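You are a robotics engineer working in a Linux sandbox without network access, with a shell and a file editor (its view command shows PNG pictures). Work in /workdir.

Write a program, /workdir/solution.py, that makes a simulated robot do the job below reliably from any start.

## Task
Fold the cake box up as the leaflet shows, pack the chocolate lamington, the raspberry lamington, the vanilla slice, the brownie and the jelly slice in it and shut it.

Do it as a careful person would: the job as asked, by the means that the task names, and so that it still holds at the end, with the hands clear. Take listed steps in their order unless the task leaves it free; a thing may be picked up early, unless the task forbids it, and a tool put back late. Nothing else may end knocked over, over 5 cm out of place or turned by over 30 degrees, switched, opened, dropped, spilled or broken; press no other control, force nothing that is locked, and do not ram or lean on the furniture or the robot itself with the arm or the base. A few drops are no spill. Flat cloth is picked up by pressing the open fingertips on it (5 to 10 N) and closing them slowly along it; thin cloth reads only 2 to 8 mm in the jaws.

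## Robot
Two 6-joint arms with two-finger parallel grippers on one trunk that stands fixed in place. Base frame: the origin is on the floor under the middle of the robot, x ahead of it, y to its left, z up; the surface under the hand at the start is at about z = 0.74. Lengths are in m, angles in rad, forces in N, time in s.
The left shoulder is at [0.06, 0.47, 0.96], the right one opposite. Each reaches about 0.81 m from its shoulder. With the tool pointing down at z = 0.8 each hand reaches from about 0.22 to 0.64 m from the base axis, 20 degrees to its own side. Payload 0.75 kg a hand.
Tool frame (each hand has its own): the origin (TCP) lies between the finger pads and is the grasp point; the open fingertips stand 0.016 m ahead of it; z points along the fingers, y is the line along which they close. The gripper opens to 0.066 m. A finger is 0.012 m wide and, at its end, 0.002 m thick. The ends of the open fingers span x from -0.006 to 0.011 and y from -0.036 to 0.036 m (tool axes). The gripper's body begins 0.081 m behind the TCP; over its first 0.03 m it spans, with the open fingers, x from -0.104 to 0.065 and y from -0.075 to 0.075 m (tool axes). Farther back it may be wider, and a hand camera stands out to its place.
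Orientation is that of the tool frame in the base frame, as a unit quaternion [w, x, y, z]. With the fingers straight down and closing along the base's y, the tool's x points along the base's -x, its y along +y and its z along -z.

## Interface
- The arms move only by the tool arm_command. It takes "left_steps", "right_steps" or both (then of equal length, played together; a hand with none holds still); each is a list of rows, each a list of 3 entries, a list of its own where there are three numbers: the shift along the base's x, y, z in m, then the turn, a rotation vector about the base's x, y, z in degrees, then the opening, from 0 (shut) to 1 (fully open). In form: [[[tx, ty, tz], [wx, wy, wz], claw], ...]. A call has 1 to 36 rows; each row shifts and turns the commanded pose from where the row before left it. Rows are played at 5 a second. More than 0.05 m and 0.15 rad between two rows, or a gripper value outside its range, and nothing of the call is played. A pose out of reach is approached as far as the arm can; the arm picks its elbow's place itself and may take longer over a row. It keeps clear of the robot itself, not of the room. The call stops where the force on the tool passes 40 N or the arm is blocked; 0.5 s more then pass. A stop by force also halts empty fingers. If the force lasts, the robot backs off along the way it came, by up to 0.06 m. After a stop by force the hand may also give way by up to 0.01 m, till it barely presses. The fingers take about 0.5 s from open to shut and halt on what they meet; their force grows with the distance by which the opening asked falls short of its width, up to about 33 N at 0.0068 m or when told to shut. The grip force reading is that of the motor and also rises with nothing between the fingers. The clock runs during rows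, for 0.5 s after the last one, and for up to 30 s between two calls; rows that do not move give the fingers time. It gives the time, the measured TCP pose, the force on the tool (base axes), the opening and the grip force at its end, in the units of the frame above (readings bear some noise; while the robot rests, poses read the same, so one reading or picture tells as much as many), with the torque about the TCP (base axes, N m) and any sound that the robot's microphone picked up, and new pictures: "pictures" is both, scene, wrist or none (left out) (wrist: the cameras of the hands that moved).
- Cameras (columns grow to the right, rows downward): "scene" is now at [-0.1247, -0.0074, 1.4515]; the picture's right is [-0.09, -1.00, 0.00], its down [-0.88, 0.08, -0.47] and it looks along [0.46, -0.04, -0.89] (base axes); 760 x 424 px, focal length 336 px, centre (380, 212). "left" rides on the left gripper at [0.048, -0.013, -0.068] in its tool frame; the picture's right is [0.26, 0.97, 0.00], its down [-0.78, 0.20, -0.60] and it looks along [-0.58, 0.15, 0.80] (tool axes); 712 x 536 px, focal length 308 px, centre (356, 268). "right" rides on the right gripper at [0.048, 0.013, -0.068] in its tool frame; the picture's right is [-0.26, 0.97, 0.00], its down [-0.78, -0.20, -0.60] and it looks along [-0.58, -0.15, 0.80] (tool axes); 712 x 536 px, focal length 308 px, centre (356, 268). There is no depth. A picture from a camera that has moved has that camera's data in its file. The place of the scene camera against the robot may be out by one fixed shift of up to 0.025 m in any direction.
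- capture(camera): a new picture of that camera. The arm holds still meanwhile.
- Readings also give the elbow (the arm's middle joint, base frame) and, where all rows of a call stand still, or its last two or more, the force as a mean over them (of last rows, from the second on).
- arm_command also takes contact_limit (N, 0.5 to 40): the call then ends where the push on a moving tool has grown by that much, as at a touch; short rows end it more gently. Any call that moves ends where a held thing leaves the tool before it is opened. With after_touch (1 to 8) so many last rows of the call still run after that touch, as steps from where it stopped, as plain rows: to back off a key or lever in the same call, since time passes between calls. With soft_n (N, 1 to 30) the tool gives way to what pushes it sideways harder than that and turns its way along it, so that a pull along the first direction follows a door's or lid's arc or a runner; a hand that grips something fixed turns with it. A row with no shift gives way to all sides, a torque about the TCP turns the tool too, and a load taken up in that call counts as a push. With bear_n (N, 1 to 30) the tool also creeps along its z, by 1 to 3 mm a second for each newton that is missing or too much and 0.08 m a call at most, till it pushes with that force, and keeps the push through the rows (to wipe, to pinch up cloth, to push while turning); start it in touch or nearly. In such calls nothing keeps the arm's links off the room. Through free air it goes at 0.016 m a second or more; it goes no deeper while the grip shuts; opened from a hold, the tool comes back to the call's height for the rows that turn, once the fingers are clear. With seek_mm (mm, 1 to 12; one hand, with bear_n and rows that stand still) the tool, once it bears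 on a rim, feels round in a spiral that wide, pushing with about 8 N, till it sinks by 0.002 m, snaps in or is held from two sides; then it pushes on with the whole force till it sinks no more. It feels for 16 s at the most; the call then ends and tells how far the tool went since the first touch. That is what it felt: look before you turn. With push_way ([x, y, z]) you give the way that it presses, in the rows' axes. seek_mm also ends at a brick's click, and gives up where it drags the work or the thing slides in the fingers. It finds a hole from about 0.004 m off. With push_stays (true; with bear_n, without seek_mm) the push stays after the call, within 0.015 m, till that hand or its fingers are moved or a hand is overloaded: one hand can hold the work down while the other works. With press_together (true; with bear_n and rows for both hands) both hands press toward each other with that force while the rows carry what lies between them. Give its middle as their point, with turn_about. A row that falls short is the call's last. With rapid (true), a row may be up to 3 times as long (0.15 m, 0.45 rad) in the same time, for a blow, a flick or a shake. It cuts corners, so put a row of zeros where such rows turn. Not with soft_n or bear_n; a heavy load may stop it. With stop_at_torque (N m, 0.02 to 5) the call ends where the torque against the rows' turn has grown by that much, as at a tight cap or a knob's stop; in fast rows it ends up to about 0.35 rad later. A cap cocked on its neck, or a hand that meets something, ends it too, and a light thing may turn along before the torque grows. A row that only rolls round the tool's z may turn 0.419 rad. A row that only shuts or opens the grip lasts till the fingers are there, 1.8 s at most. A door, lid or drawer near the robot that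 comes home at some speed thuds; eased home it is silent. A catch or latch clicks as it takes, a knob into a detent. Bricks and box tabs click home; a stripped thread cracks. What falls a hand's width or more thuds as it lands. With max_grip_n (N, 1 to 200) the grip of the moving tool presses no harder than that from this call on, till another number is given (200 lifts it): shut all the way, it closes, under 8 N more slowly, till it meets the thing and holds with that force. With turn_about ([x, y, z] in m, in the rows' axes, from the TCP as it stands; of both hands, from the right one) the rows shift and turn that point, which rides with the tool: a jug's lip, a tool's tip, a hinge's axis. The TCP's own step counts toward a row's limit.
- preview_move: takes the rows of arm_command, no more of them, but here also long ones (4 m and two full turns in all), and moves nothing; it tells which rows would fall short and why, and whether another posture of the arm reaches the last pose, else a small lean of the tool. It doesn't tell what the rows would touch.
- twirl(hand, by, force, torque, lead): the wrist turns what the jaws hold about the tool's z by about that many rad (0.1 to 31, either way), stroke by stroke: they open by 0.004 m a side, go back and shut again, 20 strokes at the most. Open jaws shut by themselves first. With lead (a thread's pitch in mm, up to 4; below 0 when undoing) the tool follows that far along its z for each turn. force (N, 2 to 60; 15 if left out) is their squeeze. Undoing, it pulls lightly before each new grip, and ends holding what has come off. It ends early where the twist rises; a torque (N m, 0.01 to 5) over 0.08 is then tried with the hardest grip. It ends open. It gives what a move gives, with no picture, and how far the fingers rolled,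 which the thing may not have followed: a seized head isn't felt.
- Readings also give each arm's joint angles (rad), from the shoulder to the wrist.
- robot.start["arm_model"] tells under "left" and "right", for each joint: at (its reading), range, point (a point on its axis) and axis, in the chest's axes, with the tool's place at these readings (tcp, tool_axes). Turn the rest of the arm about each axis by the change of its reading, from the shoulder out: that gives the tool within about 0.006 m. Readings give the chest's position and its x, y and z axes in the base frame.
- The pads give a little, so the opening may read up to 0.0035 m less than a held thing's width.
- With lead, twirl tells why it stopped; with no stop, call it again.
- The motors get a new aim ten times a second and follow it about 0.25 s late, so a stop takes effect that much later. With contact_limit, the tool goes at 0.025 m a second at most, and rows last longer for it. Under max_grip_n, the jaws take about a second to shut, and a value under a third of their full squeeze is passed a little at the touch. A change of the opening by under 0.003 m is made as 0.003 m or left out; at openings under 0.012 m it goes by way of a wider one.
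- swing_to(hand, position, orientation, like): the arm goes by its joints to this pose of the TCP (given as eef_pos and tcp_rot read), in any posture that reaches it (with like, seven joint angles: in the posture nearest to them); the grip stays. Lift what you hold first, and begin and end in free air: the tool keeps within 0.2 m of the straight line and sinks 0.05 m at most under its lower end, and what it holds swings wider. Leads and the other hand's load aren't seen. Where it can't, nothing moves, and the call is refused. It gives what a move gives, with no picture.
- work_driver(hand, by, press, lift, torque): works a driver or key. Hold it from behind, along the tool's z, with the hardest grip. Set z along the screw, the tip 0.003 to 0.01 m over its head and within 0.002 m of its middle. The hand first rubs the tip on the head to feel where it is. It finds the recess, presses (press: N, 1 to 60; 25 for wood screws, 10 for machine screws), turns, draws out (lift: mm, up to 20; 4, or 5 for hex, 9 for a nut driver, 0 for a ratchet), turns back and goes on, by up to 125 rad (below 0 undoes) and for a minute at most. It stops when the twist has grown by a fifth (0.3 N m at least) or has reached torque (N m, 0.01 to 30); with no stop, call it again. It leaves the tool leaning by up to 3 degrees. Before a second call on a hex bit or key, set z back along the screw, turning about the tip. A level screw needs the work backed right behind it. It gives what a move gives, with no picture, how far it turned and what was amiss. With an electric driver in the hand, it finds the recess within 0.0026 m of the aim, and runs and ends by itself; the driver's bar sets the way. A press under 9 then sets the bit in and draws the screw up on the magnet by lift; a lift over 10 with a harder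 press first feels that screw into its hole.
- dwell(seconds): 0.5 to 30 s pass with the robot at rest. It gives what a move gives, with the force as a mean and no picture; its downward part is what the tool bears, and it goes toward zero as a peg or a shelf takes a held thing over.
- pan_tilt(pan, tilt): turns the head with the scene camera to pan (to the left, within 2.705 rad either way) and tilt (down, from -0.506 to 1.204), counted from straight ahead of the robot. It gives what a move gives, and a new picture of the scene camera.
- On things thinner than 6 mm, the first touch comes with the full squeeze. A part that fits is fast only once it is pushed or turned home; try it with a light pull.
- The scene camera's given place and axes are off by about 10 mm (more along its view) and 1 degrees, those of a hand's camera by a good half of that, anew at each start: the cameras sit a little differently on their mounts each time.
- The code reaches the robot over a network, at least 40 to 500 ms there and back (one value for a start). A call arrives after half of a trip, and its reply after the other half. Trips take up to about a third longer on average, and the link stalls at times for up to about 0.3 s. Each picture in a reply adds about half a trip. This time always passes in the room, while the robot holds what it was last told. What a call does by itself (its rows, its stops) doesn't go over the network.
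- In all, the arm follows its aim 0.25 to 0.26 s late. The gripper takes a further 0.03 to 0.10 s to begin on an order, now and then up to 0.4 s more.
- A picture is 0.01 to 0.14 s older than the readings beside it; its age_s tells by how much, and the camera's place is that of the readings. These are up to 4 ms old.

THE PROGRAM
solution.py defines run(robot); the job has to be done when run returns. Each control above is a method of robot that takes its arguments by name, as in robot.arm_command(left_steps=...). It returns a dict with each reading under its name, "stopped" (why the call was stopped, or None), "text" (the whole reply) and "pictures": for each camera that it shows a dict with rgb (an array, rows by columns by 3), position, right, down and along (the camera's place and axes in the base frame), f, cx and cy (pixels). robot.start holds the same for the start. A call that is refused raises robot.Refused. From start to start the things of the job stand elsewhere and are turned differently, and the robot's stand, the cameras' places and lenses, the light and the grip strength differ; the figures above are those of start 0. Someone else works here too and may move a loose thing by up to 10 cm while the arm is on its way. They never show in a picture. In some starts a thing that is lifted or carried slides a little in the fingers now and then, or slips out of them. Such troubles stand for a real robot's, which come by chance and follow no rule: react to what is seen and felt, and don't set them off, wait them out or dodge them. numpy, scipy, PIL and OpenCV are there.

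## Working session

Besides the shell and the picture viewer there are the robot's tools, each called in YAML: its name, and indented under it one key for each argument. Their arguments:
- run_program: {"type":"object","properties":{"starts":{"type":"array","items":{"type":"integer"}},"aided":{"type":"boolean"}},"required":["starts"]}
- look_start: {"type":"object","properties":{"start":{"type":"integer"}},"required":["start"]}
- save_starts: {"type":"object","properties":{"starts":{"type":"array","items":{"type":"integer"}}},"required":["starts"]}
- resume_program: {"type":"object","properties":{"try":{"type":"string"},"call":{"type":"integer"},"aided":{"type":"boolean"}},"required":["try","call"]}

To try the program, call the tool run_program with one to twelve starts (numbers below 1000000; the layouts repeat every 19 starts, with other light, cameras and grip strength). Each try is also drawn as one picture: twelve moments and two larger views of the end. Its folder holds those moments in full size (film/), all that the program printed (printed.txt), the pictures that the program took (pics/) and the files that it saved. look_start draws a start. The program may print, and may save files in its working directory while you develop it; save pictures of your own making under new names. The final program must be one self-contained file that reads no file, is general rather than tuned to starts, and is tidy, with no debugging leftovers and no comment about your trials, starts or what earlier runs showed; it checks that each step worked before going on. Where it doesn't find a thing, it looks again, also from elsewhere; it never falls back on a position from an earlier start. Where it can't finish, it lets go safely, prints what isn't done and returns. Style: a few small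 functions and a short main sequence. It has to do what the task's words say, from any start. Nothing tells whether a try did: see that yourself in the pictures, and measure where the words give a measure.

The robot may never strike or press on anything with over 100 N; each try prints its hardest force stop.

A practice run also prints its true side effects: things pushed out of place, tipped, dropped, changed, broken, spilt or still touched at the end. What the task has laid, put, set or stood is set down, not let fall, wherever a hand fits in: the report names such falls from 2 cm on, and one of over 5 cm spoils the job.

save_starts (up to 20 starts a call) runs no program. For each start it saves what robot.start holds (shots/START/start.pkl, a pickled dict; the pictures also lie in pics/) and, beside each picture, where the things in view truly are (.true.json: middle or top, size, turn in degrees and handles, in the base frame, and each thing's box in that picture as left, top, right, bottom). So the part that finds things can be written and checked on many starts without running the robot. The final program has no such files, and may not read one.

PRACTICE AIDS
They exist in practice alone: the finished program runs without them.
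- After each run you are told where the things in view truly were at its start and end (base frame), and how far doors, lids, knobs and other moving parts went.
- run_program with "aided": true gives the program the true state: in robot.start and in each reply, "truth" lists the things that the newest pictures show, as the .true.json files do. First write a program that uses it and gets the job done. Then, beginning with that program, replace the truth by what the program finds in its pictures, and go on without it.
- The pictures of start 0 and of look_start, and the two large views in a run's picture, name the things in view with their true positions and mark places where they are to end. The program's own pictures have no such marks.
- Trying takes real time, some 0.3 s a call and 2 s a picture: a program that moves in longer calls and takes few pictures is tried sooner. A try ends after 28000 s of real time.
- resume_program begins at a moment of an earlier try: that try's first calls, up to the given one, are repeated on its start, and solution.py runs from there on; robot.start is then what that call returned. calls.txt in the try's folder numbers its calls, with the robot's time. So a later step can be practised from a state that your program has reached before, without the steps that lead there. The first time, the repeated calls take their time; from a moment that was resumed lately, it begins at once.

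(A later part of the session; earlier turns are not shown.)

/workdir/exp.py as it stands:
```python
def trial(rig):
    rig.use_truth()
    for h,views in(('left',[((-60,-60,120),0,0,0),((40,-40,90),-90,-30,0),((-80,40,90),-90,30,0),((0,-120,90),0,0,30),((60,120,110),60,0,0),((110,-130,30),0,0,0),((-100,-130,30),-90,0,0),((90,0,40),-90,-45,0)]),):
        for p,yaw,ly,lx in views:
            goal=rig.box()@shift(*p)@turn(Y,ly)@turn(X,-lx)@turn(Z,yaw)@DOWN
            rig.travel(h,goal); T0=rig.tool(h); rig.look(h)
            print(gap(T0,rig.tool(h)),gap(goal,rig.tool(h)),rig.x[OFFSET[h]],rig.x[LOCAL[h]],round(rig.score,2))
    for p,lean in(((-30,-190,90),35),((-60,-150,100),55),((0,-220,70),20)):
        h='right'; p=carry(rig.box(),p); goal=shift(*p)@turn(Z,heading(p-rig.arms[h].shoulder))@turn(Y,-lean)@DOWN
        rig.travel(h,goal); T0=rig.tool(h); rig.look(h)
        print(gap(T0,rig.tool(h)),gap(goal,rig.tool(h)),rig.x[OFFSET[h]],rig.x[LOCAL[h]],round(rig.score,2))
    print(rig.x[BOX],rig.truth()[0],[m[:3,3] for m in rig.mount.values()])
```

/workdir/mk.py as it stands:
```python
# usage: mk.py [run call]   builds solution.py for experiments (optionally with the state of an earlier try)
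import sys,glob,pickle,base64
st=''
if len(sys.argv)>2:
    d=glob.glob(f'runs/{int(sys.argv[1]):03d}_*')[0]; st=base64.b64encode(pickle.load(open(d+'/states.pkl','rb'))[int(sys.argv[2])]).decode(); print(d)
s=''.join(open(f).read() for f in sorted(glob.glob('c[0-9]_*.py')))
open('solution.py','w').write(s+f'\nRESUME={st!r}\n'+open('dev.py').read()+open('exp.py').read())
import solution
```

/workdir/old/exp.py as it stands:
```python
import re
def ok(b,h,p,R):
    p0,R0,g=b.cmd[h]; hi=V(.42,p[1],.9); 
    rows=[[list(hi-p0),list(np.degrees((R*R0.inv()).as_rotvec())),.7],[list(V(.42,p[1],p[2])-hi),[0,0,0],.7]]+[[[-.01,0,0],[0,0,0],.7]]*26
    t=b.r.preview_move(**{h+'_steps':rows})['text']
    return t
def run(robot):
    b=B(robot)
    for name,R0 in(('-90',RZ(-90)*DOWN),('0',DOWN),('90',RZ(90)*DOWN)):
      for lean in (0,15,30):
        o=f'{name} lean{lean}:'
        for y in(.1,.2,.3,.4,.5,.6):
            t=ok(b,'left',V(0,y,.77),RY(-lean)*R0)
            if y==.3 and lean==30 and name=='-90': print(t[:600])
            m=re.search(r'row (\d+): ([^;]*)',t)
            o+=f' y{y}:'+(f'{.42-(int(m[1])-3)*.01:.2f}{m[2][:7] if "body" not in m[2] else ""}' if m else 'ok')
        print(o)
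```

```bash
cd /workdir; ls; wc -l c1_geo.py c2_pic.py c3_rig.py dev.py exp.py mk.py
```

```text
a.png
c1_geo.py
c2_pic.py
c3_rig.py
dev.py
exp.py
kin.py
last.sh
maps.py
mk.py
mk.sh
mont.py
old
ortho.py
pics
pinch.py
runs
shots
solution.py
start0
t1.py
vis.py
xlib.py
xlib2.py
  143 c1_geo.py
  117 c2_pic.py
  267 c3_rig.py
  100 dev.py
   12 exp.py
    8 mk.py
  647 total
```

```bash
cd /workdir; cat c1_geo.py c2_pic.py
```

```text
"""Folds the cake box, packs the five cakes and shuts the lid.

Lengths are in mm and angles in degrees. World: the robot's base axes, with z = 0 on the table.
Box frame: origin under the middle of the base, x toward the right side, y toward the lid.
"""
import cv2
import numpy as np
from scipy.ndimage import map_coordinates
from scipy.optimize import least_squares
from scipy.spatial.transform import Rotation

TABLE_Z = 0.74
X, Y, Z = np.eye(3)


class Failed(Exception):
    """A step that did not work, even when tried again."""


# ---------------------------------------------------------------- geometry

def pose(R=np.eye(3), p=(0, 0, 0)):
    T = np.eye(4)
    T[:3, :3], T[:3, 3] = R, p
    return T


def shift(x=0., y=0., z=0.):
    return pose(p=(x, y, z))


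def turn(axis, degrees=1., about=(0, 0, 0)):
    R = Rotation.from_rotvec(np.radians(degrees) * np.asarray(axis, float)).as_matrix()
    return pose(R, about - R @ about)


def carry(T, points):
    return np.asarray(points, float) @ T[:3, :3].T + T[:3, 3]


def gap(A, B):
    """Shift and turn (rotation vector) that lead from pose A to pose B."""
    return np.r_[B[:3, 3] - A[:3, 3], Rotation.from_matrix(B[:3, :3] @ A[:3, :3].T).as_rotvec(degrees=True)]


def nudge(T, d):
    """Pose T shifted by d[:3] and turned by d[3:] about its own origin."""
    return shift(*d[:3]) @ turn(d[3:], about=T[:3, 3]) @ T


def sin(degrees):
    return np.sin(np.radians(degrees))


def cos(degrees):
    return np.cos(np.radians(degrees))


def heading(v):
    return np.degrees(np.arctan2(v[1], v[0]))


inv, norm = np.linalg.inv, np.linalg.norm
DOWN = turn(Y, 180)
TIPS = shift(4, 0, 16)      # from the TCP to the point between the fingertips


# ---------------------------------------------------------------- the card blank

def rectangle(x0, x1, y0, y1):
    return [(x0, y0), (x1, y0), (x1, y1), (x0, y1)]


def mirrored(outline, sx=-1, sy=1):
    return [(sx * x, sy * y) for x, y in outline][::sx * sy]


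SIDE = rectangle(91.5, 144.5, -93, 93)
EAR = [(94, -93), (94, -152), (131, -152), (143, -134), (143, -93)]
WING = [(87, 153), (97, 157), (108, 166), (119, 182), (129, 204), (129, 310), (87, 327)]
INNER = [(32, -205.7), (34, -208.7), (66, -208.7), (68, -205.7), (86.5, -205.7), (88.5, -156.5)]
# panel: (parent, a point of its crease, the way it sticks out, outline), all as the blank lies flat
PANELS = {
    'base': (None, (0, 0), 0, rectangle(-91.5, 91.5, -96.5, 96.5)),
    'right side': ('base', (91.5, 0), 0, SIDE),
    'left side': ('base', (-91.5, 0), 180, mirrored(SIDE)),
    'right front ear': ('right side', (118.5, -93), -90, EAR),
    'left front ear': ('left side', (-118.5, -93), -90, mirrored(EAR)),
    'right back ear': ('right side', (118.5, 93), 90, mirrored(EAR, 1, -1)),
    'left back ear': ('left side', (-118.5, 93), 90, mirrored(EAR, -1, -1)),
    'front wall': ('base', (0, -96.5), -90, rectangle(-91.5, 91.5, -149.5, -96.5)),
    'wall top': ('front wall', (0, -149.5), -90, rectangle(-88.5, 88.5, -156.5, -149.5)),
    'inner wall': ('wall top', (0, -156.5), -90, INNER + mirrored(INNER)),
    'back wall': ('base', (0, 96.5), 90, rectangle(-91.5, 91.5, 96.5, 150)),
    'lid': ('back wall', (0, 150), 90, rectangle(-87, 87, 150, 333)),
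    'lid flap': ('lid', (0, 333), 90, [(78, 333), (67, 377), (-67, 377), (-78, 333)]),
    'right lid wing': ('lid', (87, 257), 0, WING),
    'left lid wing': ('lid', (-87, 257), 180, mirrored(WING)),
}
NAMES = list(PANELS)
CREASES = NAMES[1:]


def flat_hinge(name):
    """Frame on a crease of the flat blank: x out along the panel, z up."""
    _, point, way, _ = PANELS[name]
    return shift(*point) @ turn(Z, way)


def panel_frames(box, angles):
    """For each panel, the pose that takes its flat outline (mid-thickness at z = 0) into the world."""
    frames = {'base': box @ shift(z=1.5)}
    for name, angle in zip(CREASES, angles):
        H = flat_hinge(name)
        frames[name] = frames[PANELS[name][0]] @ turn(H[:3, 1], -angle, H[:3, 3])
    return frames


def hangs_on(name, crease):
    return name is not None and (name == crease or hangs_on(PANELS[name][0], crease))


def edge_samples(step=5):
    """Points along the upper and lower edges of all panels: panel number, place, direction."""
    rows = []
    for i, name in enumerate(NAMES):
        P = np.array(PANELS[name][3], float)
        for a, b in zip(P, np.roll(P, -1, 0)):
            n = int(norm(b - a) // step)
            rows += [(i, *(a + (j + .5) / n * (b - a)), z, *(b - a) / norm(b - a), 0)
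                     for j in range(n) for z in (-1.5, 1.5)]
    rows = np.array(rows)
    return rows[:, 0].astype(int), rows[:, 1:4], rows[:, 4:]


EDGE_PANEL, EDGE_POINT, EDGE_WAY = edge_samples()
MOVES_WITH = np.array([[hangs_on(name, crease) for crease in CREASES] for name in NAMES])


def set_after(angle):
    """Where a crease comes to rest after it was bent to this angle."""
    return max(0., .6 * (angle - 15))


# ---------------------------------------------------------------- pictures

class Picture:
    """A camera's picture, with maps of what is table, card and robot."""

    def __init__(self, data):
        self.f, self.centre = data['f'], np.array([data['cx'], data['cy']]) - .5
        axes = Rotation.from_matrix(np.c_[data['right'], data['down'], data['along']]).as_matrix()
        self.given = pose(axes, 1000 * (np.array(data['position']) - TABLE_Z * Z))
        self.rgb = cv2.GaussianBlur(data['rgb'].astype(np.float32), (0, 0), .7) + 1
        self.grey = self.rgb.mean(2)
        self.red, self.warm = (np.log(self.rgb[..., i] / self.rgb[..., i + 1]) for i in (0, 1))
        table = (self.red < -.06) & (self.warm > 0) & (self.grey > 50)
        card = (abs(self.red - .19) < .16) & (abs(self.warm - .33) < .18) & (self.grey > 80)
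        green, brown, self.light = (np.median(image[where]) if where.sum() > 300 else usual for image, where, usual in
                                    ((self.red, table, -.17), (self.red, card, .13), (self.grey, card, 150)))
        dim = self.grey < .42 * self.light
        size = np.ones((5, 5) if self.f > 0 and len(dim) < 500 else (15, 15), np.uint8)
        self.dark = cv2.dilate(cv2.morphologyEx(dim.astype(np.uint8), cv2.MORPH_OPEN, size), np.ones((5, 5))) > 0
        self.card = np.clip(2 * (self.red - green) / (brown - green) - 1, -1, 1)      # 1 card, -1 table, 0 neither
        self.card[(self.card > 0) & (self.warm < .13)] = 0
        self.card[dim] = .7
        self.card[self.dark] = 0

    def project(self, camera, points):
        d = (points - camera[:3, 3]) @ camera[:3, :3]
        return self.centre + self.f * d[..., :2] / np.maximum(d[..., 2:], 1), d[..., 2]

    def on_plane(self, camera, pixels, z=0.):
        rays = np.c_[(np.asarray(pixels) - self.centre) / self.f, np.ones(len(pixels))] @ camera[:3, :3].T
        return camera[:3, 3] + rays * ((z - camera[2, 3]) / rays[:, 2:])

    def fill(self, mask, camera, corners, value=1):
        """Draws a flat polygon, cut off where it passes behind the camera."""
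        depth, kept = (corners - camera[:3, 3]) @ camera[:3, 2] - 15, []
        for i in range(len(corners)):
            if (depth[i - 1] > 0) != (depth[i] > 0):
                kept.append(corners[i] + (corners[i - 1] - corners[i]) * depth[i] / (depth[i] - depth[i - 1]))
            if depth[i] > 0:
                kept.append(corners[i])
        if kept:
            cv2.fillPoly(mask, [np.round(16 * self.project(camera, np.array(kept))[0]).astype(np.int32)], value, shift=4)

    def silhouette(self, camera, frames):
        mask = np.zeros(self.grey.shape, np.uint8)
        for name, T in frames.items():
            outline = np.array(PANELS[name][3], float)
            for z in (-1.5, 0, 1.5):
                self.fill(mask, camera, carry(T, np.c_[outline, np.full(len(outline), z)]))
        return mask

    def outline_points(self, camera, frames):
        """The model's edge points on its silhouette: panel, place, pixel and outward normal in the picture."""
        T = np.array([frames[name] for name in NAMES])[EDGE_PANEL]
        P = np.einsum('nij,nj->ni', T[:, :3, :3], EDGE_POINT) + T[:, :3, 3]
        uv, depth = self.project(camera, P)
        along = self.project(camera, P + .5 * np.einsum('nij,nj->ni', T[:, :3, :3], EDGE_WAY))[0] - uv
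        n = along[:, ::-1] * [1, -1] / (norm(along, axis=1)[:, None] + 1e-9)
        mask = self.silhouette(camera, frames)
        ahead, behind = (sample(mask, uv + k * n, 0) for k in (1.2, -1.2))
        n[ahead > behind] *= -1
        keep = ((ahead != behind) & (depth > 20) & (sample(mask, uv + 4 * n, 0) == 0)
                & (uv > 3).all(1) & (uv < np.array(mask.shape[::-1]) - 4).all(1))
        return EDGE_PANEL[keep], P[keep], uv[keep], n[keep]

    def find_edges(self, uv, n, reach):
        """How far along n the card really ends, and whether such an edge shows at all."""
        w = max(3, reach // 4)
        s = np.arange(-reach - w, reach + w + 1)
        sums = np.c_[np.zeros(len(uv)), np.cumsum(sample(self.card, uv[:, None] + s[:, None] * n[:, None]), 1)]
        i = np.arange(w, len(s) - w)
        inside, outside = (sums[:, i] - sums[:, i - w]) / w, (sums[:, i + 1] - sums[:, i + 1 + w]) / w
        clear = np.minimum(inside, outside) > .4
        best = (np.where(clear, inside + outside, -2) - .2 * abs(s[i]) / reach).argmax(1)
        r, k = np.arange(len(uv)), i[best]
        return s[k] + (sums[r, k + 3] - sums[r, k - 2]) / 2, clear[r, best]


def sample(image, pixels, order=1):
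    return map_coordinates(image, [pixels[..., 1], pixels[..., 0]], order=order, mode='nearest')


def finger_edges(width):
    """Points on the fingers' outlines (frame between the fingertips), their direction, and the way into the finger."""
    rows = []
    for s in (1, -1):
        near, far = np.array([4.9, s * width / 2, 0]), np.array([-4.8, s * width / 2, 0])
        outer, up_far, up_near = near + s * 2.45 * Y, np.array([-.352, s * .095, -1]), np.array([.213, s * .4, -1])
        for a, b, inward, n in ((near - 2 * X, far + 2 * X, -Z, 6), (far + 3 * up_far, far + 40 * up_far, X, 10),
                                (outer + 3 * up_near, outer + 22 * up_near, -X, 10)):
            rows += [(a + u * (b - a), (b - a) / norm(b - a), inward) for u in np.linspace(0, 1, n)]
    return [np.array(column) for column in zip(*rows)]


def camera_mount(picture, given, width):
    """The hand camera's pose against the fingertips, from how the open fingers show in its picture."""
    P, way, inward = finger_edges(width)

    def outline(camera, moved=0):
        uv, along, into = (picture.project(camera, P - moved + .1 * d)[0] for d in (0, way, inward))
        n = (along - uv)[..., ::-1] * [1, -1]
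        return uv, -n / norm(n, axis=-1, keepdims=True) * np.sign(((into - uv) * n).sum(-1, keepdims=True))

    grid = np.stack(np.meshgrid(*[np.arange(-18, 19, 2.)] * 3), -1).reshape(-1, 1, 3)
    uv, n = outline(given, grid)
    soft = cv2.GaussianBlur(np.clip(picture.grey, 60, 100), (0, 0), 3)
    d = np.r_[grid[(sample(soft, uv + 6 * n) - sample(soft, uv - 6 * n)).sum(1).argmax(), 0], 0, 0, 0]
    for reach in (10, 4):
        uv, n = outline(nudge(given, d))
        line = uv[:, None] + np.arange(-reach, reach + .1, .25)[:, None] * n[:, None]
        step = sample(picture.grey, line + n[:, None]) - sample(picture.grey, line - n[:, None])
        edge, seen = line[np.arange(len(uv)), step.argmax(1)], step.max(1) > 15
        d = least_squares(lambda d: np.r_[((outline(nudge(given, d))[0] - edge) * n).sum(1) * seen, d[:3] / 12, d[3:] / .5],
                          d, loss='soft_l1').x
    return nudge(given, d)
```

```bash
cd /workdir; cat c3_rig.py dev.py exp.py mk.py
```

```text
# ---------------------------------------------------------------- the arms

class Arm:
    """Kinematics of one arm. Its poses are those of the point between the fingertips."""
    JOINTS = [0, 1, 3, 4, 5, 6]

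    def __init__(self, start, hand):
        model, chest = start['arm_model'][hand], 1000 * (np.array(start['chest position']) - TABLE_Z * Z)
        self.at, self.range = (np.degrees(model[key])[self.JOINTS] for key in ('at', 'range'))
        self.points = 1000 * np.array(model['point'])[self.JOINTS] + chest
        self.axes = np.array(model['axis'])[self.JOINTS]
        self.axes /= norm(self.axes, axis=1)[:, None]
        tool = Rotation.from_matrix(np.transpose(model['tool_axes'])).as_matrix()
        self.home = pose(tool, 1000 * np.array(model['tcp']) + chest) @ TIPS
        self.shoulder = self.points[1]

    def forward(self, q):
        """The pose at these joint angles, and how it shifts and turns with each degree of each joint."""
        T, axes, points = np.eye(4), [], []
        for axis, point, angle in zip(self.axes, self.points, q - self.at):
            axes.append(T[:3, :3] @ axis)
            points.append(carry(T, point))
            T = T @ turn(axis, angle, point)
        T = T @ self.home
        return T, np.c_[np.radians(np.cross(axes, T[:3, 3] - np.array(points))), axes].T

    def inverse(self, goal, q):
        """Joint angles near q for this pose; where it is out of reach, for one close to it."""
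        weight = np.array([1, 1, 1, 1.5, 1.5, 1.5])
        for _ in range(40):
            T, J = self.forward(q)
            J, e = J * weight[:, None], gap(T, goal) * weight
            step = np.linalg.solve(J.T @ J + (.002 + 1e-3 * e @ e) * np.eye(6), J.T @ e)
            q = q + step / max(1, abs(step).max() / 20)
            if abs(step).max() < .005:
                break
        return q

    def posture(self, goal):
        """The elbow-up joint angles for a pose, with the wrist rolled as little as may be."""
        way = heading(goal[:3, 3] - self.shoulder)
        roll = (heading(-goal[:3, 0] + goal[:3, 2] * goal[2, 0] / (goal[2, 2] - 1)) - way + 180) % 360 - 180
        return self.inverse(goal, np.array([-way, -10, 100, 0, 75, roll]))


# ---------------------------------------------------------------- what is known, and how it is kept up to date

# Places in the state: each arm's joint offsets and what is left of its error where it now is,
# the error of the scene camera, the box's pose (x, y, z, roll, pitch, yaw) and its crease angles.
OFFSET = {'left': slice(0, 6), 'right': slice(6, 12)}
LOCAL = {'left': slice(12, 18), 'right': slice(18, 24), 'scene': slice(24, 30)}
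BOX, ANGLES, STATE = slice(30, 36), slice(36, 50), 50
LOCAL_SPREAD = np.array([2, 2, 2.5, .5, .5, .5])


class Rig:
    """The robot together with a Kalman filter over its own errors and the state of the box."""

    def __init__(self, robot):
        self.robot, self.now = robot, dict(robot.start)
        self.arms = {hand: Arm(robot.start, hand) for hand in OFFSET}
        self.x = np.zeros(STATE)
        self.P = np.diag(np.r_[[2.5] * 12, LOCAL_SPREAD, LOCAL_SPREAD, [15] * 3, [1.2] * 3, [.05] * 20] ** 2)
        self.aim = {hand: self.reading(hand) for hand in OFFSET}        # where the motors were told to go
        self.trim = {hand: np.zeros(6) for hand in OFFSET}              # what the aim needs on top to get there
        self.jaws = {hand: 66. for hand in OFFSET}
        self.mount = {}

    # readings

    def joints(self, hand):
        return np.degrees(self.now[hand + '_joint angles'])[Arm.JOINTS]

    def reading(self, hand):
        return self.arms[hand].forward(self.joints(hand))[0]

    def tool(self, hand, x=None):
        x = self.x if x is None else x
        return nudge(self.arms[hand].forward(self.joints(hand) + x[OFFSET[hand]])[0], x[LOCAL[hand]])

    def width(self, hand):
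        return 1000 * self.now[hand + '_width']

    def squeeze(self, hand):
        return self.now[hand + '_grasp_force']

    def force(self, hand):
        return np.array(self.now[hand + '_force'])

    # the box

    def box(self, x=None):
        p = (self.x if x is None else x)[BOX]
        return shift(*p[:3]) @ turn(Z, p[5]) @ turn(Y, p[4]) @ turn(X, p[3])

    def frames(self, x=None):
        return panel_frames(self.box(x), (self.x if x is None else x)[ANGLES])

    def hinge(self, name):
        return self.frames()[PANELS[name][0]] @ flat_hinge(name)

    def angle(self, name):
        return self.x[ANGLES][CREASES.index(name)]

    def forget(self, i, value, spread):
        self.P[i, :] = self.P[:, i] = 0
        self.x[i], self.P[i, i] = value, spread ** 2

    def expect(self, name, angle, spread):
        self.forget(ANGLES.start + CREASES.index(name), angle, spread)

    def disturbed(self, mm=8., degrees=3., moved=np.eye(4)):
        """The box has been handled: moved on the table as given, and by about so much more."""
        T = moved @ self.box()
        self.x[BOX][[0, 1, 5]] = T[0, 3], T[1, 3], heading(T[:3, 0])
        self.P[BOX, BOX] += np.diag([mm, mm, 0, 0, 0, degrees]) ** 2

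    # looking

    def capture(self, camera):
        reply = self.robot.capture(camera=camera)
        self.now.update(reply)
        picture = Picture(reply['pictures'][camera])
        picture.name = camera
        if camera != 'scene' and camera not in self.mount:
            self.mount[camera] = camera_mount(picture, inv(self.reading(camera)) @ picture.given, self.width(camera))
        return picture

    def camera(self, picture, x=None):
        x = self.x if x is None else x
        if picture.name == 'scene':
            return nudge(picture.given, x[LOCAL['scene']])
        return self.tool(picture.name, x) @ self.mount[picture.name]

    def sensitivity(self, picture, x, panels, P, n):
        """How many pixels each model point moves along n for a unit of each state."""
        camera, frames, name = self.camera(picture, x), self.frames(x), picture.name
        d = (P - camera[:3, 3]) @ camera[:3, :3]
        G = picture.f / d[:, 2:] * np.c_[n, -(n * d[:, :2]).sum(1) / d[:, 2]] @ camera[:3, :3].T

        def rigid(centre):
            return np.c_[G, np.radians(np.cross(P - centre, G))]

        J = np.zeros((len(P), STATE))
        J[:, LOCAL[name]] = -rigid((camera if name == 'scene' else self.tool(name, x))[:3, 3])
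        if name != 'scene':
            J[:, OFFSET[name]] = J[:, LOCAL[name]] @ self.arms[name].forward(self.joints(name))[1]
        J[:, BOX] = rigid(x[BOX][:3])
        J[:, BOX][:, 3:] = J[:, BOX][:, 3:] @ turn(Z, x[BOX][5])[:3, :3]
        for i, crease in enumerate(CREASES):
            H = frames[crease] @ flat_hinge(crease)
            J[:, ANGLES.start + i] = -rigid(H[:3, 3])[:, 3:] @ H[:3, 1] * MOVES_WITH[panels, i]
        return J

    def fit(self, picture, x, reaches=(40, 25, 25, 15, 10, 6, 4, 4)):
        """Fits the model's outline to the picture, beginning at state x. Gives state, covariance and a score."""
        prior = inv(self.P)
        information = prior
        for reach in reaches:
            panels, P, uv, n = picture.outline_points(self.camera(picture, x), self.frames(x))
            offset, seen = picture.find_edges(uv, n, reach)
            J, offset = self.sensitivity(picture, x, panels[seen], P[seen], n[seen]), offset[seen]
            step, spread = np.zeros(STATE), max(1, reach / 6)
            for _ in range(6):
                weight = .15 / (spread ** 2 + (offset - J @ step) ** 2)
                information = prior + J.T @ (J * weight[:, None])
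                step = np.linalg.solve(information, J.T @ (weight * offset) - prior @ (x - self.x))
            x = x + step
        return x, inv(information), self.agreement(picture, x)

    def agreement(self, picture, x):
        """Share of the picture's card and table near the model's outline that is as the model has it."""
        mask = picture.silhouette(self.camera(picture, x), self.frames(x))
        near = cv2.dilate(mask, np.ones((25, 25))) > 0
        band = near & (cv2.erode(mask, np.ones((25, 25))) == 0)
        wrong = np.maximum(0, picture.card * (1 - 2. * mask))[near].sum()
        return 1 - wrong / (abs(picture.card[band]).sum() + 1)

    def look(self, camera):
        picture = self.capture(camera)
        self.x, self.P, self.score = self.fit(picture, self.x)
        return picture

    # moving

    def target(self, hand, goal, q):
        """The pose that the motors must read for the fingertips to be at goal, and their angles there."""
        arm, offset = self.arms[hand], self.x[OFFSET[hand]]
        q = arm.inverse(nudge(goal, -self.x[LOCAL[hand]]), q + offset) - offset
        return arm.forward(q)[0], q

    def rows(self, hand, way, mm, degrees):
        """Rows for arm_command that lead through (pose as read, opening) waypoints."""
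        rows = []
        for T, jaws in way:
            T = nudge(T, self.trim[hand])
            d = gap(self.aim[hand], T)
            n = int(max(norm(d[:3]) / mm, norm(d[3:]) / degrees) - .01) + 1
            for i in range(n):
                step = gap(*(nudge(self.aim[hand], d * j / n) @ inv(TIPS) for j in (i, i + 1)))
                opening = self.jaws[hand] + (jaws - self.jaws[hand]) * (i + 1) / n
                rows.append([list(step[:3] / 1000), list(step[3:]), float(np.clip(opening / 66, 0, 1))])
            self.aim[hand], self.jaws[hand] = T, jaws
        return rows

    def play(self, ways, mm=10., degrees=4., **options):
        """Moves one or both hands through waypoints as read. Tells whether they got through unhindered."""
        rows = {hand: self.rows(hand, way, mm, degrees) for hand, way in ways.items()}
        count, before = max(map(len, rows.values())), {hand: self.joints(hand) for hand in ways}
        for hand in rows:
            rows[hand] += [[[0, 0, 0], [0, 0, 0], rows[hand][-1][2]]] * (count - len(rows[hand]))
        for i in range(0, count, 36):
            self.now.update(self.robot.arm_command(**{h + '_steps': r[i:i + 36] for h, r in rows.items()}, **options))
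            hindered = bool(self.now['stopped']) or 'out of reach' in self.now['text']
            if hindered:
                break
        for hand in ways:
            if hindered:
                self.aim[hand], self.trim[hand] = self.reading(hand), np.zeros(6)
            kept, i = np.exp(-norm(self.joints(hand) - before[hand]) / 60), LOCAL[hand]
            self.x[i] *= kept
            self.P[i, :] *= kept
            self.P[:, i] *= kept
            self.P[i, i] += np.diag((1.02 - kept ** 2) * LOCAL_SPREAD ** 2)
        return not hindered

    def as_read(self, hand, way):
        q, result = self.joints(hand), []
        for goal, jaws in way:
            T, q = self.target(hand, goal, q)
            result.append((T, jaws))
        return result

    def move(self, hand, *way, **options):
        """Moves a hand through (pose, opening) waypoints."""
        return self.play({hand: self.as_read(hand, way)}, **options)

    def grip(self, hand, jaws, newtons=200):
        self.jaws[hand] = jaws
        self.play({hand: [(nudge(self.aim[hand], -self.trim[hand]), jaws)]}, max_grip_n=newtons)

    def settle(self, hand, goal, jaws, tolerance=1., tries=3):
        """Goes to a pose in free air and corrects what the soft joints fall short of it."""
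        self.move(hand, (goal, jaws), mm=15)
        for _ in range(tries):
            error = gap(self.tool(hand), goal)
            if norm(error[:3]) < tolerance and norm(error[3:]) < tolerance:
                break
            self.trim[hand] = np.clip(self.trim[hand] + error, -15, 15)
            self.move(hand, (goal, jaws))
        return norm(gap(self.tool(hand), goal)[:3]) < 5

    def travel(self, hand, goal, jaws=66., height=110.):
        """Goes to a pose by way of a safe height, turning the joints evenly."""
        arm, here = self.arms[hand], self.tool(hand)
        up, over = (shift(z=max(0, height - T[2, 3])) @ T for T in (here, goal))
        first, q0 = self.target(hand, up, self.joints(hand))
        q1 = self.target(hand, over, arm.posture(over))[1]
        way = [(first, self.jaws[hand])]
        for u in np.linspace(0, 1, int(abs(q1 - q0).max() // 7) + 2)[1:]:
            T = arm.forward(q0 + u * (q1 - q0))[0]
            T[:3, 3] = first[:3, 3] + u * (arm.forward(q1)[0] - first)[:3, 3]
            way.append((T, jaws))
        self.trim[hand] *= [0, 0, 1, 0, 0, 0]
        return self.play({hand: way + [(self.target(hand, goal, q1)[0], jaws)]}, 35, 8, max_grip_n=200)


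# ================================================================ development only
import pickle, base64, time
np.set_printoptions(precision=1, suppress=True, linewidth=200)
SHORT = dict(zip(CREASES, 'RS LS RFE LFE RBE LBE FW WT IW BW LID FL RW LW'.split()))
KEEP = ('x', 'P', 'aim', 'trim', 'jaws', 'mount')


class Spy:
    def __init__(s, robot, n0, T):
        s.r, s.n, s.T, s.start, s.Refused, s.log, s.rig = robot, n0, T, robot.start, robot.Refused, {}, None
        s.take(robot.start)

    def take(s, r):
        for t in r.get('truth', []): s.T[t['name']] = t

    def __getattr__(s, name):
        def call(**k):
            if s.rig: s.rig.snap()
            r = getattr(s.r, name)(**k); s.n += 1; s.take(r)
            for l in r['text'].split('\n'):
                if l.strip() and not l.startswith(('time_s', 'left_', 'right_', 'chest', 'head pan', 'left joints allow', 'right joints allow', 'stops so far', 'picture')):
                    print(f'  [{s.n}] {l[:150]}')
            return r
        return call


class Dev(Rig):
    def __init__(s, robot, pin=True):
        st = pickle.loads(base64.b64decode(RESUME)) if RESUME else None
        spy = Spy(robot, st['n'] if st else 0, st['T'] if st else {})
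        s.pin, s.looks, s.score = pin, [], 0
        if st:
            spy.start = {**st['now'], **robot.start, 'arm_model': st['now']['arm_model'], 'chest position': st['now']['chest position']}
        super().__init__(spy); spy.rig = s; s.spy = spy
        if st: s.__dict__.update(st['state'])

    def snap(s):
        extra = {k: v for k, v in s.__dict__.items() if k in KEEP or k in getattr(Rig, 'MORE', ())}
        now = {k: v for k, v in s.now.items() if k not in ('pictures', 'truth', 'text')}
        now.update({k: s.spy.start[k] for k in ('arm_model', 'chest position')})
        s.spy.log[s.spy.n] = pickle.dumps(dict(n=s.spy.n, T=s.spy.T, now=now, state=extra))

    def play(s, *a, **k):
        s.snap(); keep = s.spy.rig; s.spy.rig = None
        try: return super().play(*a, **k)
        finally: s.spy.rig = keep

    def truth(s):
        T = s.spy.T; b = T['cake box']
        return np.r_[1000 * (np.array(b['centre']) - [0, 0, .7415]), b['yaw']], np.array([T.get('cake box ' + c, {'now': 0})['now'] for c in CREASES])

    def A(s):
        return ' '.join(f'{SHORT[c]}={a:.0f}' for c, a in zip(CREASES, s.truth()[1]) if abs(a) > 1.5)

    def st(s, hand, F=None, k=0):
        F = s.box() if F is None else F; p = carry(inv(F) @ s.tool(hand), [0, k * s.width(hand) / 2, 0]); f = F[:3, :3].T @ s.force(hand)
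        b = s.truth()[0]; d = carry(inv(s.box()), b[:3])
        return (f' [{s.spy.n}]({p[0]:.0f},{p[1]:.0f},{p[2]:.0f} w{s.width(hand):.0f} g{s.squeeze(hand):.0f} F{f[0]:.0f},{f[1]:.0f},{f[2]:.0f}'
                f' b{d[0]:.0f},{d[1]:.0f},{b[2]:.0f} y{b[3] - s.x[BOX][5]:.0f} {s.A()})')

    def capture(s, camera):
        p = super().capture(camera)
        s.looks.append(dict(n=s.spy.n, camera=camera, x=s.x.copy(), P=s.P.copy(), mount=dict(s.mount), now={k: v for k, v in s.now.items() if k not in ('text', 'truth')}, T=dict(s.spy.T)))
        s.looks[-1]['now']['pictures'] = {camera: s.now['pictures'][camera]}
        return p

    def use_truth(s):
        b, a = s.truth()
        for i, v, sp in zip((0, 1, 5), b[[0, 1, 3]], (6, 6, 2)): s.forget(BOX.start + i, v, sp)
        for c, v in zip(CREASES, a): s.expect(c, v, .5)

    def look(s, camera, *a, **k):
        if not s.pin:
            p = super().look(camera, *a, **k)
        else:
            p = s.capture(camera)
            b, a = s.truth()
            if abs(b[:2] - s.x[BOX][:2]).max() > 25 or abs(b[3] - s.x[BOX][5]) > 8: s.use_truth()
            for c, v in zip(CREASES, a): s.expect(c, v, .5)
            s.x, s.P, s.score = s.fit(p, s.x)
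        im = np.ascontiguousarray(np.clip(p.rgb[..., ::-1], 0, 255).astype(np.uint8)); cam = s.camera(p)
        for name, T in s.frames().items():
            O = np.array(PANELS[name][3], float); O = carry(T, np.c_[O, np.zeros(len(O))])
            for a_, b_ in zip(O, np.roll(O, -1, 0)):
                uv, z = p.project(cam, np.linspace(a_, b_, 12)); uv = uv[z > 15]
                if len(uv) > 1: cv2.polylines(im, [np.round(uv * 16).astype(np.int32)], False, (255, 0, 255), 1, cv2.LINE_AA, shift=4)
        cv2.imwrite(f'see_{s.spy.n:03d}_{camera}.jpg', im)
        return p

    def done(s):
        s.snap(); pickle.dump(s.spy.log, open('states.pkl', 'wb')); pickle.dump((s.spy.start['arm_model'], s.looks), open('looks.pkl', 'wb'))


def run(robot):
    rig = Dev(robot)
    try: trial(rig)
    except Failed as e: print('FAILED', e)
    finally: rig.done()

def trial(rig):
    rig.use_truth()
    for h,views in(('left',[((-60,-60,120),0,0,0),((40,-40,90),-90,-30,0),((-80,40,90),-90,30,0),((0,-120,90),0,0,30),((60,120,110),60,0,0),((110,-130,30),0,0,0),((-100,-130,30),-90,0,0),((90,0,40),-90,-45,0)]),):
        for p,yaw,ly,lx in views:
            goal=rig.box()@shift(*p)@turn(Y,ly)@turn(X,-lx)@turn(Z,yaw)@DOWN
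            rig.travel(h,goal); T0=rig.tool(h); rig.look(h)
            print(gap(T0,rig.tool(h)),gap(goal,rig.tool(h)),rig.x[OFFSET[h]],rig.x[LOCAL[h]],round(rig.score,2))
    for p,lean in(((-30,-190,90),35),((-60,-150,100),55),((0,-220,70),20)):
        h='right'; p=carry(rig.box(),p); goal=shift(*p)@turn(Z,heading(p-rig.arms[h].shoulder))@turn(Y,-lean)@DOWN
        rig.travel(h,goal); T0=rig.tool(h); rig.look(h)
        print(gap(T0,rig.tool(h)),gap(goal,rig.tool(h)),rig.x[OFFSET[h]],rig.x[LOCAL[h]],round(rig.score,2))
    print(rig.x[BOX],rig.truth()[0],[m[:3,3] for m in rig.mount.values()])
# usage: mk.py [run call]   builds solution.py for experiments (optionally with the state of an earlier try)
import sys,glob,pickle,base64
st=''
if len(sys.argv)>2:
    d=glob.glob(f'runs/{int(sys.argv[1]):03d}_*')[0]; st=base64.b64encode(pickle.load(open(d+'/states.pkl','rb'))[int(sys.argv[2])]).decode(); print(d)
s=''.join(open(f).read() for f in sorted(glob.glob('c[0-9]_*.py')))
open('solution.py','w').write(s+f'\nRESUME={st!r}\n'+open('dev.py').read()+open('exp.py').read())
import solution
```

```bash
cd /workdir; python3 mk.py
```

```text
(no output)
```

run_program:
  starts: [10]
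  aided: true

```text
start 10: the program ran to its end; ended at 52 s after 22 calls; force stops 0; side effects: none; picture: runs/029_start10/film.png
truly, at the start (base frame, m): cake box middle [0.409, 0.338, 0.741], turned 4.0 degrees; chocolate lamington middle [0.464, -0.157, 0.764], turned 58.0 degrees; cake box inside top [0.409, 0.34, 0.743], turned 4.0 degrees; raspberry lamington middle [0.505, -0.091, 0.764], turned 58.0 degrees; vanilla slice middle [0.392, -0.112, 0.763], turned 58.0 degrees; brownie middle [0.432, -0.047, 0.762], turned 58.0 degrees; jelly slice middle [0.327, -0.046, 0.763], turned 58.0 degrees; cake box front wall middle [0.418, 0.215, 0.741], turned to -0.0 degrees (shut 90.0, open 0.0); cake box wall top middle [0.42, 0.185, 0.741], turned to -0.0 degrees (shut 90.0, open 0.0); cake box left front ear middle [0.3, 0.207, 0.741], turned to -0.0 degrees (shut 90.0, open 0.0); cake box inner wall middle [0.423, 0.156, 0.741], turned to -0.0 degrees (shut 90.0, open 0.0); cake box left side middle [0.291, 0.329, 0.741], turned to 0.0 degrees (shut 90.0, open 0.0); cake box right front ear middle [0.536, 0.225, 0.741], turned to -0.0 degrees (shut 90.0, open 0.0); cake box right side middle [0.526, 0.347, 0.741], turned to 0.0 degrees (shut 90.0, open 0.0); cake board middle [0.412, -0.08, 0.745], turned 58.0 degrees; cake box back wall middle [0.399, 0.461, 0.741], turned to -0.0 degrees (shut 90.0, open 0.0)
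truly, at the end (base frame, m): cake box middle [0.409, 0.338, 0.741], turned 4.0 degrees; chocolate lamington middle [0.464, -0.157, 0.764], turned 58.0 degrees; cake box inside top [0.409, 0.34, 0.743], turned 4.0 degrees; raspberry lamington middle [0.505, -0.091, 0.764], turned 58.0 degrees; vanilla slice middle [0.392, -0.112, 0.763], turned 58.0 degrees; brownie middle [0.432, -0.047, 0.762], turned 58.0 degrees; jelly slice middle [0.327, -0.046, 0.763], turned 58.0 degrees; cake box right side middle [0.526, 0.347, 0.741], turned to 0.0 degrees (shut 90.0, open 0.0); cake box inner wall middle [0.423, 0.156, 0.741], turned to -0.0 degrees (shut 90.0, open 0.0); cake box wall top middle [0.42, 0.185, 0.741], turned to -0.0 degrees (shut 90.0, open 0.0); cake box front wall middle [0.418, 0.215, 0.741], turned to -0.0 degrees (shut 90.0, open 0.0); cake box right front ear middle [0.536, 0.225, 0.741], turned to -0.0 degrees (shut 90.0, open 0.0); cake box right back ear middle [0.517, 0.469, 0.741], turned to 0.0 degrees (shut 90.0, open 0.0); cake box back wall middle [0.399, 0.461, 0.741], turned to -0.0 degrees (shut 90.0, open 0.0); cake box left front ear middle [0.3, 0.207, 0.741], turned to -0.0 degrees (shut 90.0, open 0.0); cake board middle [0.412, -0.08, 0.745], turned 58.0 degrees
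truly, parts that move: cake box front wall turns from 90 (shut) to 0 (open) degrees: -0 at the start, -0 to -0 on the way, -0 at the end; cake box wall top turns from 90 (shut) to 0 (open) degrees: -0 at the start, -0 to -0 on the way, -0 at the end; cake box left front ear turns from 90 (shut) to 0 (open) degrees: -0 at the start, -0 to -0 on the way, -0 at the end; cake box inner wall turns from 90 (shut) to 0 (open) degrees: -0 at the start, -0 to -0 on the way, -0 at the end; cake box left side turns from 90 (shut) to 0 (open) degrees: 0 at the start, 0 to 0 on the way, 0 at the end; cake box right front ear turns from 90 (shut) to 0 (open) degrees: -0 at the start, -0 to -0 on the way, -0 at the end; cake box right side turns from 90 (shut) to 0 (open) degrees: 0 at the start, 0 to 0 on the way, 0 at the end; cake box back wall turns from 90 (shut) to 0 (open) degrees: -0 at the start, -0 to -0 on the way, -0 at the end
  [2] taken
[ 0.3 -1.  -0.9 -1.8 -0.4  2.4] [-0.5 -1.5  6.5 -2.  -0.7  2.1] [-0.6 -0.5  0.9  1.5 -1.5  0.9] [-0.2  0.1 -0.3 -0.1 -0.1  0. ] 0.98
  [4] taken
[-0.6 -0.9  0.2 -0.1 -0.  -0. ] [-2.2 -1.9  5.7 -0.6  1.  -0.4] [-0.5 -0.5  1.   1.4 -1.7  1.1] [-0.1 -0.1  0.1 -0.  -0.  -0. ] 0.98
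  [6] taken
[ 0.2  0.3 -0.2  0.2  0.1  0.1] [ 0.1 -1.   6.1  0.   0.8  0.3] [-0.5 -0.5  0.9  1.3 -1.6  1.3] [-0.1  0.2 -0.   0.   0.  -0. ] 0.99
  [8] taken
[ 0.2 -0.2  0.6 -0.1 -0.   0.1] [-1.7  0.3  5.  -0.2 -0.3  0.6] [-0.5 -0.5  0.9  1.4 -1.6  1.3] [ 0.1 -0.1  0.4 -0.   0.   0.1] 0.95
  [10] taken
[ 0.6 -0.5 -2.  -0.1 -0.5  0.3] [-4.5 -1.  -0.5  0.3 -1.  -0. ] [-0.5 -0.4  0.8  1.4 -1.7  1.3] [-0.1 -0.4 -1.5 -0.1 -0.4  0.2] 0.97
  [12] taken
[-0.6 -0.8 -0.1  0.1 -0.  -0.1] [-1.9 -0.4  4.4 -0.2 -0.1 -0.2] [-0.5 -0.3  0.7  1.4 -1.7  1.4] [-0.7 -0.5 -0.4  0.1 -0.2 -0.1] 0.92
  [14] taken
[-0.5  0.7  0.6  0.1  0.   0.1] [-0.7  2.6  5.8 -0.2  0.9  0.4] [-0.5 -0.4  0.8  1.4 -1.7  1.4] [-0.4  0.3  0.3  0.1 -0.   0. ] 0.92
  [16] taken
[ 1.4 -0.4  2.1  0.3 -0.3 -0.3] [-1.9 -1.4  5.4 -0.8  1.1 -0.8] [-0.5 -0.4  0.7  1.4 -1.5  1.4] [ 0.3 -0.1  1.3  0.3 -0.1 -0.2] 0.99
  [18] taken
[ 6.2 -5.6  4.5  2.5  5.4 -4.5] [ 4.9 -8.4  5.9  2.7  6.1 -3.9] [-1.6 -0.6  0.3  4.4  0.7  2.5] [ 0.  -0.2  0.1  0.1  0.2  0. ] 0.99
  [20] taken
[-0.3  1.4  1.8 -0.  -0.1 -0. ] [-2.9 -1.7 -8.2 -1.1  1.   0.8] [-1.6 -0.5 -0.   4.3  0.9  2.5] [-0.3  0.3  1.  -0.   0.1 -0.1] 0.99
  [22] taken
[ 0.4  0.4 -2.1  0.2  0.2  0.4] [-4.9 -6.5 -7.9  3.9 -1.1  0.6] [-1.6 -0.5  0.2  4.5  0.6  2.2] [ 0.4  0.  -0.7  0.1  0.1  0.2] 0.98
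[411.8 337.2   0.   -0.    0.    4.3] [409.  338.   -0.5   4. ] [array([ 49.8, -15.6, -96.2]), array([ 41.3,  10.1, -75.9])]
```

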